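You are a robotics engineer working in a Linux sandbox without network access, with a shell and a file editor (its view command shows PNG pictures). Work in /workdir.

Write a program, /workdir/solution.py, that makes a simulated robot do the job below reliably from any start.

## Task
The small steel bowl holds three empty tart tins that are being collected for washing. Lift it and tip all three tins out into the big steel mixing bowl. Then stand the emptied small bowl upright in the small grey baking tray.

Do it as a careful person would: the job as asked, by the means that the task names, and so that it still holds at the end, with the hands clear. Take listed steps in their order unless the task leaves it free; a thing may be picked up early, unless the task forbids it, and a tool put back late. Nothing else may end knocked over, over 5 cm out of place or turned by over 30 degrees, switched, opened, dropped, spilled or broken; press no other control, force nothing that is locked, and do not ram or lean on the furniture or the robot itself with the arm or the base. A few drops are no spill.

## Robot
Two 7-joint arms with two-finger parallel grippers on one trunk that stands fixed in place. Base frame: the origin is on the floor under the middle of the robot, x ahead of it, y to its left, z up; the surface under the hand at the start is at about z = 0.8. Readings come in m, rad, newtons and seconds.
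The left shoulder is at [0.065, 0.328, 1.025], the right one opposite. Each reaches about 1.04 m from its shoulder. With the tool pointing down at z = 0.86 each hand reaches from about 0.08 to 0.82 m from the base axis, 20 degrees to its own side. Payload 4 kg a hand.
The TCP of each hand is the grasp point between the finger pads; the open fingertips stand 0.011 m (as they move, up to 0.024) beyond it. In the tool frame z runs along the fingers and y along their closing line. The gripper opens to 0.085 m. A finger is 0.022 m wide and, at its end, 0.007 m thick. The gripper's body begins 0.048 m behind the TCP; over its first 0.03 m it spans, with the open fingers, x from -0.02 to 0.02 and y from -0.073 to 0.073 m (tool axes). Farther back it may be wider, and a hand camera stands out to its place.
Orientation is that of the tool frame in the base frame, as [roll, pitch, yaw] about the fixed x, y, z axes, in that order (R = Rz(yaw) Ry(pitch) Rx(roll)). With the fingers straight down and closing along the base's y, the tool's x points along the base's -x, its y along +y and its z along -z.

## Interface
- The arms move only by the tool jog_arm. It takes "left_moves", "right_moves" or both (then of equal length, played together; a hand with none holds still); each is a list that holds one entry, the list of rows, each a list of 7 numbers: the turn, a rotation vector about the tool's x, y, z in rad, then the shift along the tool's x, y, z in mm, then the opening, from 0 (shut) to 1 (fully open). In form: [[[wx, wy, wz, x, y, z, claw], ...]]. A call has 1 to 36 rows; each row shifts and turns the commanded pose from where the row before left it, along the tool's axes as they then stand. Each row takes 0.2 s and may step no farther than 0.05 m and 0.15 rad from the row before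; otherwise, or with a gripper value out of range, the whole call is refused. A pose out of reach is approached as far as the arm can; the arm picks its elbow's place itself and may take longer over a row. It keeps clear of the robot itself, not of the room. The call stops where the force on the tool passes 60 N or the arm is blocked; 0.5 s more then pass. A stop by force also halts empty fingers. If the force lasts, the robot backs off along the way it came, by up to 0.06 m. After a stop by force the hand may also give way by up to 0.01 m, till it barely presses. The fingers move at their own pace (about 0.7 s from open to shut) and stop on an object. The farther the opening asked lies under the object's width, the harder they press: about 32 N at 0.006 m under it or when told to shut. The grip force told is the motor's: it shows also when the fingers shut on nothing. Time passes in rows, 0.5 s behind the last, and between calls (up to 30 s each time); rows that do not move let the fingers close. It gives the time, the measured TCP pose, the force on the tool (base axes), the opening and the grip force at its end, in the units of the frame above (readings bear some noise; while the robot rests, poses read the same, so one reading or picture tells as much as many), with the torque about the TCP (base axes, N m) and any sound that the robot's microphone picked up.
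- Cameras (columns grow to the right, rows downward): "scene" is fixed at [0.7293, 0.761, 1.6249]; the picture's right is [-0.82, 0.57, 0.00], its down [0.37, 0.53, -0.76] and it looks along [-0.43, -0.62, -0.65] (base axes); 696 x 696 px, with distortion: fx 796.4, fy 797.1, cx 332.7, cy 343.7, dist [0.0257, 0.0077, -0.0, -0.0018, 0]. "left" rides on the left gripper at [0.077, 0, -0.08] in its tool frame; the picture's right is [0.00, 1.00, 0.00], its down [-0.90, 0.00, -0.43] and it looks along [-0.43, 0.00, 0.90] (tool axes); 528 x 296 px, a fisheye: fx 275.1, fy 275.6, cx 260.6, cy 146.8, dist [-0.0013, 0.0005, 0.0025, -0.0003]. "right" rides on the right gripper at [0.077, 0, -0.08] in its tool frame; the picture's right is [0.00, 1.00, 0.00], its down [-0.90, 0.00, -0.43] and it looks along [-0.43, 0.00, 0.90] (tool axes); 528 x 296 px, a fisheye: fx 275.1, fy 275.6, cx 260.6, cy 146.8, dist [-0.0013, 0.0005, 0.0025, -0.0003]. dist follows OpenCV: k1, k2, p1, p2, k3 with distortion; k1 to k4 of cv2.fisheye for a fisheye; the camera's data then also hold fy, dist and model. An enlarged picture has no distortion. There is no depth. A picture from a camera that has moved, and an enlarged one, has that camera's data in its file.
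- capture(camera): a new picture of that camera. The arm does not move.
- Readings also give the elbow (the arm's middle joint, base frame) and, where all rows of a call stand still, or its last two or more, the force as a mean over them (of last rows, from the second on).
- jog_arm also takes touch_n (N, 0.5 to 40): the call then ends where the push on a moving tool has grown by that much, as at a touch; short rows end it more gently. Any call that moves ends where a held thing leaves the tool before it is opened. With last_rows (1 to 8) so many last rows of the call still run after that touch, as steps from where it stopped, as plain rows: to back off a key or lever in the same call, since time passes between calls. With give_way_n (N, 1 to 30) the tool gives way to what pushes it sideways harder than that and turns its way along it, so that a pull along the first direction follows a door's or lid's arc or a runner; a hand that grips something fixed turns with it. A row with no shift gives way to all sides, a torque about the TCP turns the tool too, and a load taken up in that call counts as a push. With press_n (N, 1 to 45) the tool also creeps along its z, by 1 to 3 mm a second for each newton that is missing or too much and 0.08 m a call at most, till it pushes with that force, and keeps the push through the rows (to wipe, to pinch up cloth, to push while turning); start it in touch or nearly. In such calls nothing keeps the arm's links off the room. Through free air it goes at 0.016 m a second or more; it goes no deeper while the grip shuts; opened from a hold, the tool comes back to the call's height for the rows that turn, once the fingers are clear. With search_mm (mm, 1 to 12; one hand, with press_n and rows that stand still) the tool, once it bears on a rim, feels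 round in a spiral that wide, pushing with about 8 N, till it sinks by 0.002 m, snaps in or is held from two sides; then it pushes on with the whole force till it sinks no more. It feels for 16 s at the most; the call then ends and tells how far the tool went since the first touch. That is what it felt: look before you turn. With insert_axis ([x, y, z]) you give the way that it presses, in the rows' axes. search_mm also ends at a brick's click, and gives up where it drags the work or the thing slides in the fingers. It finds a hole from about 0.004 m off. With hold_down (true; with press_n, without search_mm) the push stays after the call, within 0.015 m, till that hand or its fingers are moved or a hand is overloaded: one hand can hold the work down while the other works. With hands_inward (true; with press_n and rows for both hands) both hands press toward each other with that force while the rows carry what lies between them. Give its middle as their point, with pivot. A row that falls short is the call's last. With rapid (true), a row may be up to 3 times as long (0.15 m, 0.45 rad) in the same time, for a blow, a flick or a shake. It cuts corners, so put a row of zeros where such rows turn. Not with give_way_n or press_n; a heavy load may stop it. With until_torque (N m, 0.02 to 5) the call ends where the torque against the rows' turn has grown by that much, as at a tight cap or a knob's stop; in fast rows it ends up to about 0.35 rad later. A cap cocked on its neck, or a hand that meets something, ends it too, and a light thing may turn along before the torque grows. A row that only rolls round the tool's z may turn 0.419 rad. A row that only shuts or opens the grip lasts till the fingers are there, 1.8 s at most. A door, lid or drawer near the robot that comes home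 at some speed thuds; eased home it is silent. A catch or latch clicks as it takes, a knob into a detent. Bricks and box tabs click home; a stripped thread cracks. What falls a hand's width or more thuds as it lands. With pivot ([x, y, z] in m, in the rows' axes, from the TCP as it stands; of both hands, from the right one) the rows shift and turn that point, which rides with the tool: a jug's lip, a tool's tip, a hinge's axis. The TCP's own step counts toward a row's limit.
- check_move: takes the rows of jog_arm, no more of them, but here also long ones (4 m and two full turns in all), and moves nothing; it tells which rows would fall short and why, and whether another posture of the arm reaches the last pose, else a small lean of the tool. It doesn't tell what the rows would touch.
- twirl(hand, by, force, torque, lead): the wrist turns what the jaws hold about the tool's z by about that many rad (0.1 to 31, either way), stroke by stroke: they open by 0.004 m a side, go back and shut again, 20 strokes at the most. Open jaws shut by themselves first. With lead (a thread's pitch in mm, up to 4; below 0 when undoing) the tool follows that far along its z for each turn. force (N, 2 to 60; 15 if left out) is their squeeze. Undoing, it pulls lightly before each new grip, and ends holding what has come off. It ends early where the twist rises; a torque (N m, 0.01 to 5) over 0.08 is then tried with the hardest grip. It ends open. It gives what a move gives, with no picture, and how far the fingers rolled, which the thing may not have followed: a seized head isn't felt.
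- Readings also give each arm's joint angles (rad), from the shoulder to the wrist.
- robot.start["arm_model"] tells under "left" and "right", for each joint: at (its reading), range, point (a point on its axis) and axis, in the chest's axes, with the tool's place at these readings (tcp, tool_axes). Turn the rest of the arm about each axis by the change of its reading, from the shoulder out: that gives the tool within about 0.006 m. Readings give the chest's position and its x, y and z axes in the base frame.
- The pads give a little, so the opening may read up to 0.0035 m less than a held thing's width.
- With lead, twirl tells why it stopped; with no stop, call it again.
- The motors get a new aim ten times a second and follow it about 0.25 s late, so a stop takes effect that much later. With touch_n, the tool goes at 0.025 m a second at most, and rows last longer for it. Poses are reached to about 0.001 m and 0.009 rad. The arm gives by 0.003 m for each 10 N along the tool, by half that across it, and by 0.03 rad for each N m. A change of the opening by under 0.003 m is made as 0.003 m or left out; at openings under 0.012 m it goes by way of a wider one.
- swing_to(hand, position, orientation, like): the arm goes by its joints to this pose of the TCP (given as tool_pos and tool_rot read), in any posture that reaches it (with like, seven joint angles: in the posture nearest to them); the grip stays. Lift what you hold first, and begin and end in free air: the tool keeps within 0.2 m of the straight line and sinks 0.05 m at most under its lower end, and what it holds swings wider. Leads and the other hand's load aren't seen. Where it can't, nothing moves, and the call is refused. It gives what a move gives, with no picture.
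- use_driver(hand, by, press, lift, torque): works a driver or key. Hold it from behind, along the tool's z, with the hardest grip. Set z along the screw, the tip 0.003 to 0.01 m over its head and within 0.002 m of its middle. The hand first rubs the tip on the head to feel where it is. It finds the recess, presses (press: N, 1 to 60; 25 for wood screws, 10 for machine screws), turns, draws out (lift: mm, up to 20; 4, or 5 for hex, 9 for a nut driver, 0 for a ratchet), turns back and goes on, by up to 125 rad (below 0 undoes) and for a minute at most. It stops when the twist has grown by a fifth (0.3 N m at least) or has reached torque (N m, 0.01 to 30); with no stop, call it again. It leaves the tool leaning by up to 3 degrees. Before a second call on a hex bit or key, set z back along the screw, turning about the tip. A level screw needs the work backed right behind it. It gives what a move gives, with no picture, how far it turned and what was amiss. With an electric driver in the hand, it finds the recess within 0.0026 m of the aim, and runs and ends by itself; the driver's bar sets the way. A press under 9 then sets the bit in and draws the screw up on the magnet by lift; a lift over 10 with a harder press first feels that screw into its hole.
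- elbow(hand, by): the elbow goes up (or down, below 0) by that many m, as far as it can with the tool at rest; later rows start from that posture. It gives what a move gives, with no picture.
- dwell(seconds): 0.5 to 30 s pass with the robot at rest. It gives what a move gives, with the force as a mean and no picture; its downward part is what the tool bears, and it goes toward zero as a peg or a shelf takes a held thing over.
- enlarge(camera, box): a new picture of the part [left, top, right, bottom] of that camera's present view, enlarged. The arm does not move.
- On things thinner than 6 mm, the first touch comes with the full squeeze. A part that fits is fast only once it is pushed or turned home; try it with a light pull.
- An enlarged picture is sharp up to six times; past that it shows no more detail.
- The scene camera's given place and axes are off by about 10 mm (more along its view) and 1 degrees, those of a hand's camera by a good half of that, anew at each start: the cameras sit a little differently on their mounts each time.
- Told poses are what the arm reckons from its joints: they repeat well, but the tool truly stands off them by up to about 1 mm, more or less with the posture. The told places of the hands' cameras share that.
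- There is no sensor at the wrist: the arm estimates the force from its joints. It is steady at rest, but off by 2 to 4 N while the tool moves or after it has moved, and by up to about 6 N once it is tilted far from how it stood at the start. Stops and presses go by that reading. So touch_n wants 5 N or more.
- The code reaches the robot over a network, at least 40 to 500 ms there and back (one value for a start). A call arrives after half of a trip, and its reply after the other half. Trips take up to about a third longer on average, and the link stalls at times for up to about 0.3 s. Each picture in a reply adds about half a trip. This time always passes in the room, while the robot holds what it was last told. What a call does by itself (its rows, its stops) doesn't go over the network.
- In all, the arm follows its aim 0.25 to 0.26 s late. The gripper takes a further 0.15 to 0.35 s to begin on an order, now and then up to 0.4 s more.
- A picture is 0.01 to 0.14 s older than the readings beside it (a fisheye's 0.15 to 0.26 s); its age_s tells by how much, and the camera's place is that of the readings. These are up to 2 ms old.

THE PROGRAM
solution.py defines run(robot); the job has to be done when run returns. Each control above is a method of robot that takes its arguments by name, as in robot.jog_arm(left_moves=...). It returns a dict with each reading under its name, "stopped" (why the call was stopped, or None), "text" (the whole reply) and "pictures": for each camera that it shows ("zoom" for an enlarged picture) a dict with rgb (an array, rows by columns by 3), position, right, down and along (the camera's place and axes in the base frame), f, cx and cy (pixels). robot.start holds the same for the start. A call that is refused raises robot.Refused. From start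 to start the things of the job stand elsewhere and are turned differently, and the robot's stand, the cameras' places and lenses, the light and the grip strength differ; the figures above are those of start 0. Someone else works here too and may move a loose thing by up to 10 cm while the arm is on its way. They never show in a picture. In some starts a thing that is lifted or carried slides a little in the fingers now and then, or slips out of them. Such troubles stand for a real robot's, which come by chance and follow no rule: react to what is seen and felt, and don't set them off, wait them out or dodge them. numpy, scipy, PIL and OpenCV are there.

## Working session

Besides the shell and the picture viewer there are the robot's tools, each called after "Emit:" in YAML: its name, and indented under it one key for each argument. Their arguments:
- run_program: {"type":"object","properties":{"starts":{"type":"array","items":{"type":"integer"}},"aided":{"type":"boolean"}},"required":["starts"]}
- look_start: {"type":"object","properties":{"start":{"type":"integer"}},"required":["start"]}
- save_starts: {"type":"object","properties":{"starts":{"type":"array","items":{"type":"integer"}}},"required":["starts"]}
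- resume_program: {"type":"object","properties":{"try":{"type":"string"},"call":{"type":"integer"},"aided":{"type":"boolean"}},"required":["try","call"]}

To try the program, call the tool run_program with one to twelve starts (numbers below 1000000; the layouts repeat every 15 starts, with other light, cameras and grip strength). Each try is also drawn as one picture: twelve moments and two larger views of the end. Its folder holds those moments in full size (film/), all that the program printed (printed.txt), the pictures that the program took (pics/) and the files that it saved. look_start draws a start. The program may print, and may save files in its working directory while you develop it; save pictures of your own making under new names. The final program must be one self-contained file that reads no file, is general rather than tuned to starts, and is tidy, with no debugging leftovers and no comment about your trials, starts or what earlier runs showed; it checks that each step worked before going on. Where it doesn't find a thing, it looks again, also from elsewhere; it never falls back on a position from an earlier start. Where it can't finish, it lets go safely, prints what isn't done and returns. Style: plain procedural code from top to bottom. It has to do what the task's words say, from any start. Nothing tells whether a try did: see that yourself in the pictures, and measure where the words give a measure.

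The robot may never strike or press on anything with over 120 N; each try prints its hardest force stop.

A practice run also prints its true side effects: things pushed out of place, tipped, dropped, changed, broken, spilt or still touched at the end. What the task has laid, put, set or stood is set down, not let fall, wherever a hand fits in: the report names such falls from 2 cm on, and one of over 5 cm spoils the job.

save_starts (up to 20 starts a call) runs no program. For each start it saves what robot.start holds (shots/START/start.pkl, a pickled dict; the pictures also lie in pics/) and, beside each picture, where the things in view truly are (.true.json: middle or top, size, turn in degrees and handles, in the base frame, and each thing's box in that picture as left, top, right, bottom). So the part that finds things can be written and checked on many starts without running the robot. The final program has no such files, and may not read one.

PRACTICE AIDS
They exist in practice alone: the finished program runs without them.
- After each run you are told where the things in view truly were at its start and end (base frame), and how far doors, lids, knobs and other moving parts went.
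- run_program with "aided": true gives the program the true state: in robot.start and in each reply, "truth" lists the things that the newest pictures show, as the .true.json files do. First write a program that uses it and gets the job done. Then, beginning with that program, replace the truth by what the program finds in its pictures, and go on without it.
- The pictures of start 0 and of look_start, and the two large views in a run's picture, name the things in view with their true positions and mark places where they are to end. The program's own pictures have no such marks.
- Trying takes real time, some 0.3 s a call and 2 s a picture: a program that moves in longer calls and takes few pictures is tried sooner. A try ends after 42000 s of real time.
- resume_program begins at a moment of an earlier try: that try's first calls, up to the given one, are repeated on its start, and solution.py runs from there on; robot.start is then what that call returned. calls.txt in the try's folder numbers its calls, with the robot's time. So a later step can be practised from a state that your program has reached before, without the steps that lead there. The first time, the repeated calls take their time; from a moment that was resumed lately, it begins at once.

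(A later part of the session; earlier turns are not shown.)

Emit:
run_program:
  starts: [15,18,21,22,23,26,27,28,29,40]
  aided: true

```text
start 15: the program ran to its end; ended at 105 s after 51 calls; force stops 0; side effects: none; picture: runs/007_start15/film.png
truly, at the start (base frame, m): small steel bowl middle [0.3, 0.489, 0.83], turned 52.0 degrees; steel mixing bowl middle [0.38, 0.082, 0.845], turned 81.0 degrees; browned tart tin middle [0.3, 0.489, 0.815], turned 52.0 degrees; bright tart tin middle [0.3, 0.489, 0.819], turned 53.0 degrees; small baking tray top [0.422, -0.26, 0.803], turned 92.0 degrees; custard jug middle [0.596, 0.224, 0.86], turned -98.0 degrees; tart shell middle [0.606, -0.102, 0.841], turned 29.0 degrees; small baking tray middle [0.422, -0.26, 0.808], turned 92.0 degrees; tart shell middle [0.661, 0.058, 0.901], turned -30.0 degrees; tart shell middle [0.684, -0.012, 0.901], turned 157.0 degrees; tart shell middle [0.625, 0.023, 0.841], turned 146.0 degrees; tart shell middle [0.631, -0.171, 0.841], turned 59.0 degrees; tart shell middle [0.71, 0.112, 0.901], turned -52.0 degrees; tart shell middle [0.675, -0.226, 0.871], turned -26.0 degrees; grey rag middle [0.638, 0.4, 0.813], its own corners [[0.67, 0.388, 0.801], [0.66, 0.469, 0.816], [0.624, 0.488, 0.817], [0.582, 0.324, 0.801]], 35% lying open
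truly, at the end (base frame, m): small steel bowl middle [0.416, -0.269, 0.834], turned 166.0 degrees; steel mixing bowl middle [0.38, 0.082, 0.845], turned 81.0 degrees; bright tart tin middle [0.393, 0.073, 0.83], turned -10.0 degrees; browned tart tin middle [0.35, 0.093, 0.827], turned -142.0 degrees; bright tart tin middle [0.378, 0.082, 0.811], turned 12.0 degrees; small baking tray top [0.422, -0.26, 0.803], turned 92.0 degrees; tart shell middle [0.606, -0.102, 0.841], turned 29.0 degrees; tart shell middle [0.661, 0.058, 0.901], turned -30.0 degrees; tart shell middle [0.625, 0.023, 0.841], turned 146.0 degrees; small baking tray middle [0.422, -0.26, 0.808], turned 92.0 degrees; tart shell middle [0.684, -0.012, 0.901], turned 157.0 degrees; tart shell middle [0.639, -0.162, 0.871], turned -165.0 degrees; tart shell middle [0.631, -0.171, 0.841], turned 59.0 degrees; custard jug middle [0.596, 0.224, 0.86], turned -98.0 degrees; tart shell middle [0.671, 0.08, 0.841], turned 97.0 degrees; tart shell middle [0.71, 0.112, 0.901], turned -52.0 degrees

start 18: the program ran to its end; ended at 102 s after 51 calls; force stops 0; side effects: none; picture: runs/007_start18/film.png
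truly, at the start (base frame, m): small steel bowl middle [0.362, 0.314, 0.83], turned -34.0 degrees; steel mixing bowl middle [0.364, 0.123, 0.845], turned 16.0 degrees; bright tart tin middle [0.362, 0.314, 0.819], turned -32.0 degrees; small baking tray top [0.418, -0.26, 0.803], turned 96.0 degrees; tart shell middle [0.593, -0.093, 0.841], turned 32.0 degrees; tart shell middle [0.639, 0.07, 0.901], turned -27.0 degrees; tart shell middle [0.666, 0.001, 0.901], turned 160.0 degrees; tart shell middle [0.605, 0.033, 0.841], turned 149.0 degrees; small baking tray middle [0.418, -0.26, 0.808], turned 96.0 degrees; custard jug middle [0.565, 0.232, 0.86], turned -94.0 degrees; tart shell middle [0.669, -0.212, 0.871], turned -23.0 degrees; tart shell middle [0.711, 0.059, 0.901], turned -87.0 degrees; tart shell middle [0.685, 0.127, 0.901], turned -49.0 degrees; tart shell middle [0.648, 0.093, 0.841], turned 100.0 degrees; tart shell middle [0.737, -0.011, 0.901], turned -172.0 degrees
truly, at the end (base frame, m): small steel bowl middle [0.418, -0.256, 0.834], turned 113.0 degrees; steel mixing bowl middle [0.364, 0.123, 0.845], turned 16.0 degrees; bright tart tin middle [0.38, 0.139, 0.829], turned -120.0 degrees; browned tart tin middle [0.379, 0.136, 0.824], turned -104.0 degrees; bright tart tin middle [0.362, 0.12, 0.811], turned 87.0 degrees; small baking tray top [0.418, -0.26, 0.803], turned 96.0 degrees; tart shell middle [0.639, 0.07, 0.901], turned -27.0 degrees; tart shell middle [0.605, 0.033, 0.841], turned 149.0 degrees; tart shell middle [0.593, -0.093, 0.841], turned 32.0 degrees; tart shell middle [0.666, 0.001, 0.901], turned 160.0 degrees; custard jug middle [0.565, 0.232, 0.86], turned -94.0 degrees; tart shell middle [0.629, -0.151, 0.871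], turned -162.0 degrees; tart shell middle [0.648, 0.093, 0.841], turned 100.0 degrees; tart shell middle [0.685, 0.127, 0.901], turned -49.0 degrees; tart shell middle [0.711, 0.059, 0.901], turned -87.0 degrees; small baking tray middle [0.418, -0.26, 0.808], turned 96.0 degrees

start 21: the program ran to its end; ended at 101 s after 51 calls; force stops 0; side effects: none; picture: runs/007_start21/film.png
truly, at the start (base frame, m): small steel bowl middle [0.357, 0.439, 0.83], turned -89.0 degrees; steel mixing bowl middle [0.393, -0.013, 0.845], turned 58.0 degrees; bright tart tin middle [0.357, 0.439, 0.819], turned -88.0 degrees; small baking tray top [0.428, -0.295, 0.803], turned 92.0 degrees; custard jug middle [0.609, 0.186, 0.86], turned -98.0 degrees; tart shell middle [0.673, 0.019, 0.901], turned -31.0 degrees; tart shell middle [0.615, -0.14, 0.841], turned 28.0 degrees; tart shell middle [0.694, -0.051, 0.901], turned 156.0 degrees; tart shell middle [0.636, -0.015, 0.841], turned 145.0 degrees; tart shell middle [0.722, 0.073, 0.901], turned -53.0 degrees; tart shell middle [0.647, -0.201, 0.871], turned -166.0 degrees; small baking tray middle [0.428, -0.295, 0.808], turned 92.0 degrees; tart shell middle [0.639, -0.209, 0.841], turned 58.0 degrees; tart shell middle [0.683, 0.042, 0.841], turned 96.0 degrees; grey rag middle [0.654, 0.362, 0.813], its own corners [[0.686, 0.349, 0.801], [0.677, 0.43, 0.816], [0.642, 0.45, 0.817], [0.597, 0.286, 0.801]], 35% lying open
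truly, at the end (base frame, m): small steel bowl middle [0.425, -0.303, 0.834], turned 47.0 degrees; steel mixing bowl middle [0.393, -0.013, 0.845], turned 58.0 degrees; bright tart tin middle [0.388, -0.026, 0.819], turned 113.0 degrees; browned tart tin middle [0.414, 0.019, 0.83], turned 161.0 degrees; bright tart tin middle [0.38, -0.026, 0.813], turned 90.0 degrees; small baking tray top [0.428, -0.295, 0.803], turned 92.0 degrees; small baking tray middle [0.428, -0.295, 0.808], turned 92.0 degrees; tart shell middle [0.615, -0.14, 0.841], turned 28.0 degrees; tart shell middle [0.636, -0.015, 0.841], turned 145.0 degrees; tart shell middle [0.673, 0.019, 0.901], turned -31.0 degrees; tart shell middle [0.694, -0.051, 0.901], turned 156.0 degrees; tart shell middle [0.647, -0.201, 0.871], turned -166.0 degrees

start 22: the program ran to its end; ended at 114 s after 54 calls; force stops 0; side effects: none; picture: runs/007_start22/film.png
truly, at the start (base frame, m): small steel bowl middle [0.279, 0.363, 0.83], turned 70.0 degrees; steel mixing bowl middle [0.335, -0.02, 0.845], turned 164.0 degrees; bright tart tin middle [0.279, 0.363, 0.819], turned 72.0 degrees; small baking tray top [0.3, -0.359, 0.803], turned 83.0 degrees; tart shell middle [0.587, -0.084, 0.901], turned -39.0 degrees; tart shell middle [0.598, -0.157, 0.901], turned 148.0 degrees; tart shell middle [0.506, -0.233, 0.841], turned 20.0 degrees; tart shell middle [0.546, -0.113, 0.841], turned 137.0 degrees; custard jug middle [0.548, 0.09, 0.86], turned -107.0 degrees; tart shell middle [0.654, -0.11, 0.901], turned -99.0 degrees; tart shell middle [0.644, -0.038, 0.901], turned -61.0 degrees; tart shell middle [0.521, -0.305, 0.841], turned 50.0 degrees; tart shell middle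 [0.6, -0.063, 0.841], turned 88.0 degrees; tart shell middle [0.665, -0.183, 0.901], turned 176.0 degrees; tart shell middle [0.556, -0.366, 0.871], turned -35.0 degrees; small baking tray middle [0.3, -0.359, 0.808], turned 83.0 degrees
truly, at the end (base frame, m): small steel bowl middle [0.299, -0.361, 0.834], turned -153.0 degrees; steel mixing bowl middle [0.335, -0.02, 0.845], turned 164.0 degrees; bright tart tin middle [0.339, -0.014, 0.831], turned -59.0 degrees; browned tart tin middle [0.333, -0.019, 0.824], turned -45.0 degrees; bright tart tin middle [0.337, -0.023, 0.811], turned -59.0 degrees; small baking tray top [0.3, -0.359, 0.803], turned 83.0 degrees; tart shell middle [0.587, -0.084, 0.901], turned -39.0 degrees; pastry brush middle [0.443, -0.648, 0.806], turned 87.0 degrees; tart shell middle [0.546, -0.113, 0.841], turned 137.0 degrees; tart shell middle [0.506, -0.233, 0.841], turned 20.0 degrees; tart shell middle [0.598, -0.157, 0.901], turned 148.0 degrees; small baking tray middle [0.3, -0.359, 0.808], turned 83.0 degrees; custard jug middle [0.548, 0.09, 0.86], turned -107.0 degrees; oil cup middle [0.529, -0.728, 0.835], turned 83.0 degrees; tart shell middle [0.556, -0.366, 0.871], turned -35.0 degrees; tart shell middle [0.53, -0.298, 0.871], turned -175.0 degrees

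start 23: the program crashed; ended at 63 s after 41 calls; force stops 0; side effects: none; picture: runs/007_start23/film.png
truly, at the start (base frame, m): small steel bowl middle [0.238, 0.43, 0.83], turned -68.0 degrees; steel mixing bowl middle [0.356, 0.269, 0.845], turned 99.0 degrees; bright tart tin middle [0.238, 0.43, 0.819], turned -66.0 degrees; small baking tray top [0.409, -0.225, 0.803], turned 96.0 degrees; tart shell middle [0.655, 0.038, 0.901], turned 161.0 degrees; tart shell middle [0.628, 0.107, 0.901], turned -27.0 degrees; tart shell middle [0.583, -0.057, 0.841], turned 33.0 degrees; tart shell middle [0.595, 0.07, 0.841], turned 149.0 degrees; tart shell middle [0.7, 0.096, 0.901], turned -87.0 degrees; tart shell middle [0.613, -0.123, 0.841], turned 63.0 degrees; tart shell middle [0.727, 0.027, 0.901], turned -171.0 degrees; tart shell middle [0.674, 0.164, 0.901], turned -48.0 degrees; tart shell middle [0.637, 0.13, 0.841], turned 101.0 degrees; tart shell middle [0.66, -0.175, 0.871], turned -22.0 degrees; tart shell middle [0.772, 0.084, 0.901], turned 112.0 degrees; tart shell middle [0.746, 0.152, 0.901], turned 92.0 degrees
truly, at the end (base frame, m): small steel bowl middle [0.364, -0.009, 0.834], turned 108.0 degrees; steel mixing bowl middle [0.356, 0.269, 0.845], turned 99.0 degrees; bright tart tin middle [0.346, 0.282, 0.829], turned 78.0 degrees; browned tart tin middle [0.353, 0.235, 0.828], turned 160.0 degrees; bright tart tin middle [0.354, 0.266, 0.811], turned -166.0 degrees; small baking tray top [0.409, -0.225, 0.803], turned 96.0 degrees; small baking tray middle [0.409, -0.225, 0.808], turned 96.0 degrees; tart shell middle [0.583, -0.057, 0.841], turned 33.0 degrees; tart shell middle [0.62, -0.114,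 0.871], turned -162.0 degrees; tart shell middle [0.613, -0.123, 0.841], turned 63.0 degrees; tart shell middle [0.595, 0.07, 0.841], turned 149.0 degrees; tart shell middle [0.655, 0.038, 0.901], turned 161.0 degrees; tart shell middle [0.628, 0.107, 0.901], turned -27.0 degrees; tart shell middle [0.66, -0.175, 0.871], turned -22.0 degrees; tart shell middle [0.637, 0.13, 0.841], turned 101.0 degrees; tart shell middle [0.7, 0.096, 0.901], turned -87.0 degrees
Traceback (most recent call last):
  File "solution.py", line 657, in run
    _run(p)
    ~~~~^^^
  File "solution.py", line 620, in run
    stand_in_tray(job)
    ~~~~~~~~~~~~~^^^^^
  File "solution.py", line 594, in stand_in_tray
    carry(job, there)
    ~~~~~^^^^^^^^^^^^
  File "solution.py", line 548, in carry
    arrived = move(job, poses_for(job, stances), **options)
  File "solution.py", line 380, in move
    free = jog(job, rows_through(tool_pose(job), poses, job['claw'], step, spin), **options)
  File "solution.py", line 372, in jog
    raise Dropped
<run_path>.Dropped

start 26: the program ran to its end; ended at 107 s after 54 calls; force stops 0; side effects: none; picture: runs/007_start26/film.png
truly, at the start (base frame, m): small steel bowl middle [0.324, 0.31, 0.83], turned 175.0 degrees; steel mixing bowl middle [0.329, 0.053, 0.845], turned 142.0 degrees; bright tart tin middle [0.324, 0.31, 0.819], turned 177.0 degrees; small baking tray top [0.347, -0.312, 0.803], turned 86.0 degrees; tart shell middle [0.574, -0.238, 0.871], turned -172.0 degrees; tart shell middle [0.547, -0.175, 0.841], turned 23.0 degrees; tart shell middle [0.634, -0.094, 0.901], turned 151.0 degrees; tart shell middle [0.565, -0.246, 0.841], turned 53.0 degrees; custard jug middle [0.572, 0.15, 0.86], turned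 -104.0 degrees; tart shell middle [0.603, -0.305, 0.871], turned -32.0 degrees; tart shell middle [0.619, -0.022, 0.901], turned -36.0 degrees; tart shell middle [0.58, -0.053, 0.841], turned 140.0 degrees; small baking tray middle [0.347, -0.312, 0.808], turned 86.0 degrees; tart shell middle [0.703, -0.117, 0.901], turned 179.0 degrees; tart shell middle [0.688, -0.044, 0.901], turned -96.0 degrees; tart shell middle [0.676, -0.312, 0.871], turned 77.0 degrees
truly, at the end (base frame, m): small steel bowl middle [0.346, -0.308, 0.834], turned -30.0 degrees; steel mixing bowl middle [0.329, 0.053, 0.845], turned 142.0 degrees; bright tart tin middle [0.323, 0.053, 0.828], turned 73.0 degrees; browned tart tin middle [0.324, 0.053, 0.824], turned 37.0 degrees; bright tart tin middle [0.329, 0.054, 0.811], turned -171.0 degrees; small baking tray top [0.347, -0.312, 0.803], turned 86.0 degrees; tart shell middle [0.619, -0.022, 0.901], turned -36.0 degrees; tart shell middle [0.547, -0.175, 0.841], turned 23.0 degrees; tart shell middle [0.58, -0.053, 0.841], turned 140.0 degrees; tart shell middle [0.634, -0.094, 0.901], turned 151.0 degrees; small baking tray middle [0.347, -0.312, 0.808], turned 86.0 degrees; tart shell middle [0.574, -0.238, 0.871], turned -172.0 degrees; pastry brush middle [0.505, -0.592, 0.806], turned 90.0 degrees; custard jug middle [0.572, 0.15, 0.86], turned -104.0 degrees; tart shell middle [0.565, -0.246, 0.841], turned 53.0 degrees; tart shell middle [0.631, -0.001, 0.841], turned 91.0 degrees

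start 27: the program ran to its end; ended at 100 s after 51 calls; force stops 0; side effects: none; picture: runs/007_start27/film.png
truly, at the start (base frame, m): small steel bowl middle [0.296, 0.386, 0.83], turned -92.0 degrees; steel mixing bowl middle [0.362, 0.085, 0.845], turned 97.0 degrees; bright tart tin middle [0.296, 0.386, 0.819], turned -90.0 degrees; small baking tray top [0.417, -0.244, 0.803], turned 93.0 degrees; custard jug middle [0.583, 0.242, 0.86], turned -97.0 degrees; tart shell middle [0.652, 0.078, 0.901], turned -29.0 degrees; tart shell middle [0.7, 0.132, 0.901], turned -51.0 degrees; tart shell middle [0.599, -0.084, 0.841], turned 30.0 degrees; small baking tray middle [0.417, -0.244, 0.808], turned 93.0 degrees; tart shell middle [0.616, 0.042, 0.841], turned 147.0 degrees; tart shell middle [0.675, 0.008, 0.901], turned 158.0 degrees; tart shell middle [0.661, 0.1, 0.841], turned 98.0 degrees; grey rag middle [0.622, 0.419, 0.813], its own corners [[0.655, 0.407, 0.801], [0.643, 0.489, 0.816], [0.607, 0.507, 0.817], [0.568, 0.342, 0.801]], 35% lying open; tart shell middle [0.625, -0.152, 0.841], turned 60.0 degrees
truly, at the end (base frame, m): small steel bowl middle [0.415, -0.245, 0.834], turned 53.0 degrees; steel mixing bowl middle [0.362, 0.085, 0.845], turned 97.0 degrees; bright tart tin middle [0.345, 0.086, 0.833], turned 86.0 degrees; browned tart tin middle [0.384, 0.072, 0.825], turned 156.0 degrees; bright tart tin middle [0.361, 0.083, 0.811], turned 163.0 degrees; small baking tray top [0.417, -0.244, 0.803], turned 93.0 degrees; tart shell middle [0.599, -0.084, 0.841], turned 30.0 degrees; small baking tray middle [0.417, -0.244, 0.808], turned 93.0 degrees; tart shell middle [0.652, 0.078, 0.901], turned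 -29.0 degrees; tart shell middle [0.616, 0.042, 0.841], turned 147.0 degrees; tart shell middle [0.675, 0.008, 0.901], turned 158.0 degrees; tart shell middle [0.633, -0.143, 0.871], turned -164.0 degrees; tart shell middle [0.625, -0.152, 0.841], turned 60.0 degrees; tart shell middle [0.661, 0.1, 0.841], turned 98.0 degrees; custard jug middle [0.583, 0.242, 0.86], turned -97.0 degrees; tart shell middle [0.7, 0.132, 0.901], turned -51.0 degrees

start 28: the program ran to its end; ended at 102 s after 54 calls; force stops 0; side effects: none; picture: runs/007_start28/film.png
truly, at the start (base frame, m): small steel bowl middle [0.246, 0.442, 0.83], turned -66.0 degrees; steel mixing bowl middle [0.292, 0.059, 0.845], turned -139.0 degrees; browned tart tin middle [0.246, 0.442, 0.815], turned -66.0 degrees; bright tart tin middle [0.246, 0.442, 0.819], turned -65.0 degrees; small baking tray top [0.344, -0.288, 0.803], turned 90.0 degrees; tart shell middle [0.596, 0.019, 0.901], turned -33.0 degrees; tart shell middle [0.616, -0.052, 0.901], turned 155.0 degrees; custard jug middle [0.538, 0.187, 0.86], turned -100.0 degrees; tart shell middle [0.534, -0.139, 0.841], turned 27.0 degrees; tart shell middle [0.559, -0.015, 0.841], turned 143.0 degrees; tart shell middle [0.666, 0.001, 0.901], turned -93.0 degrees; tart shell middle [0.647, 0.071, 0.901], turned -54.0 degrees; tart shell middle [0.686, -0.071, 0.901], turned -177.0 degrees; tart shell middle [0.607, 0.041, 0.841], turned 95.0 degrees; tart shell middle [0.598, -0.265, 0.871], turned -28.0 degrees; small baking tray middle [0.344, -0.288, 0.808], turned 90.0 degrees
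truly, at the end (base frame, m): small steel bowl middle [0.342, -0.292, 0.834], turned 51.0 degrees; steel mixing bowl middle [0.292, 0.059, 0.845], turned -139.0 degrees; bright tart tin middle [0.3, 0.083, 0.83], turned 149.0 degrees; browned tart tin middle [0.294, 0.077, 0.824], turned 172.0 degrees; bright tart tin middle [0.289, 0.056, 0.811], turned 125.0 degrees; small baking tray top [0.344, -0.288, 0.803], turned 90.0 degrees; tart shell middle [0.534, -0.139, 0.841], turned 27.0 degrees; small baking tray middle [0.344, -0.288, 0.808], turned 90.0 degrees; tart shell middle [0.596, 0.019, 0.901], turned -33.0 degrees; tart shell middle [0.559, -0.015, 0.841], turned 143.0 degrees; tart shell middle [0.616, -0.052, 0.901], turned 155.0 degrees; tart shell middle [0.565, -0.2, 0.871], turned -168.0 degrees; pastry brush middle [0.519, -0.558, 0.806], turned 94.0 degrees; tart shell middle [0.557, -0.209, 0.841], turned 57.0 degrees; custard jug middle [0.538, 0.187, 0.86], turned -100.0 degrees; tart shell middle [0.607, 0.041, 0.841], turned 95.0 degrees

start 29: the program ran to its end; ended at 88 s after 54 calls; force stops 0; side effects: none; picture: runs/007_start29/film.png
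truly, at the start (base frame, m): small steel bowl middle [0.25, 0.432, 0.83], turned -167.0 degrees; steel mixing bowl middle [0.321, 0.144, 0.845], turned 88.0 degrees; bright tart tin middle [0.25, 0.432, 0.819], turned -166.0 degrees; small baking tray top [0.416, -0.227, 0.803], turned 97.0 degrees; tart shell middle [0.66, 0.039, 0.901], turned 161.0 degrees; tart shell middle [0.632, 0.107, 0.901], turned -26.0 degrees; tart shell middle [0.588, -0.057, 0.841], turned 33.0 degrees; tart shell middle [0.599, 0.07, 0.841], turned 150.0 degrees; tart shell middle [0.619, -0.123, 0.841], turned 63.0 degrees; tart shell middle [0.704, 0.097, 0.901], turned -86.0 degrees; tart shell middle [0.731, 0.028, 0.901], turned -171.0 degrees; tart shell middle [0.667, -0.175, 0.871], turned -22.0 degrees; tart shell middle [0.677, 0.165, 0.901], turned -48.0 degrees; tart shell middle [0.64, 0.13, 0.841], turned 101.0 degrees; small baking tray middle [0.416, -0.227, 0.808], turned 97.0 degrees; custard jug middle [0.555, 0.268, 0.86], turned -93.0 degrees
truly, at the end (base frame, m): small steel bowl middle [0.412, -0.237, 0.834], turned -52.0 degrees; steel mixing bowl middle [0.321, 0.144, 0.845], turned 88.0 degrees; bright tart tin middle [0.322, 0.13, 0.82], turned 79.0 degrees; browned tart tin middle [0.334, 0.179, 0.829], turned -68.0 degrees; bright tart tin middle [0.315, 0.125, 0.813], turned 70.0 degrees; small baking tray top [0.416, -0.227, 0.803], turned 97.0 degrees; tart shell middle [0.632, 0.107, 0.901], turned -26.0 degrees; tart shell middle [0.599, 0.07, 0.841], turned 150.0 degrees; tart shell middle [0.588, -0.057, 0.841], turned 33.0 degrees; tart shell middle [0.66, 0.039, 0.901], turned 161.0 degrees; small baking tray middle [0.416, -0.227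, 0.808], turned 97.0 degrees; custard jug middle [0.555, 0.268, 0.86], turned -93.0 degrees; tart shell middle [0.626, -0.114, 0.871], turned -161.0 degrees; tart shell middle [0.64, 0.13, 0.841], turned 101.0 degrees; tart shell middle [0.619, -0.123, 0.841], turned 63.0 degrees; tart shell middle [0.677, 0.165, 0.901], turned -48.0 degrees

start 40: the program ran to its end; ended at 89 s after 54 calls; force stops 0; side effects: none; picture: runs/007_start40/film.png
truly, at the start (base frame, m): small steel bowl middle [0.358, 0.469, 0.83], turned 104.0 degrees; steel mixing bowl middle [0.289, 0.215, 0.845], turned 71.0 degrees; bright tart tin middle [0.358, 0.469, 0.819], turned 105.0 degrees; small baking tray top [0.365, -0.241, 0.803], turned 97.0 degrees; tart shell middle [0.581, 0.093, 0.901], turned -26.0 degrees; tart shell middle [0.609, 0.024, 0.901], turned 161.0 degrees; tart shell middle [0.548, 0.055, 0.841], turned 150.0 degrees; tart shell middle [0.537, -0.071, 0.841], turned 33.0 degrees; tart shell middle [0.626, 0.15, 0.901], turned -48.0 degrees; tart shell middle [0.653, 0.083, 0.901], turned -86.0 degrees; tart shell middle [0.589, 0.116, 0.841], turned 101.0 degrees; tart shell middle [0.68, 0.014, 0.901], turned -171.0 degrees; custard jug middle [0.504, 0.253, 0.86], turned -93.0 degrees; tart shell middle [0.616, -0.189, 0.871], turned -22.0 degrees; tart shell middle [0.698, 0.139, 0.901], turned 92.0 degrees; small baking tray middle [0.365, -0.241, 0.808], turned 97.0 degrees
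truly, at the end (base frame, m): small steel bowl middle [0.367, -0.243, 0.834], turned -86.0 degrees; steel mixing bowl middle [0.289, 0.215, 0.845], turned 71.0 degrees; bright tart tin middle [0.304, 0.222, 0.833], turned -13.0 degrees; browned tart tin middle [0.263, 0.215, 0.825], turned -26.0 degrees; bright tart tin middle [0.288, 0.211, 0.811], turned -103.0 degrees; tart shell middle [0.581, 0.093, 0.901], turned -26.0 degrees; custard jug middle [0.504, 0.253, 0.86], turned -93.0 degrees; tart shell middle [0.548, 0.055, 0.841], turned 150.0 degrees; tart shell middle [0.609, 0.024, 0.901], turned 161.0 degrees; tart shell middle [0.626, 0.15, 0.901], turned -48.0 degrees; tart shell middle [0.589, 0.116, 0.841], turned 101.0 degrees; tart shell middle [0.537, -0.071, 0.841], turned 33.0 degrees; tart shell middle [0.653, 0.083, 0.901], turned -86.0 degrees; tart shell middle [0.575, -0.129, 0.871], turned -161.0 degrees; tart shell middle [0.68, 0.014, 0.901], turned -171.0 degrees; tart shell middle [0.698, 0.139, 0.901], turned 92.0 degrees
```

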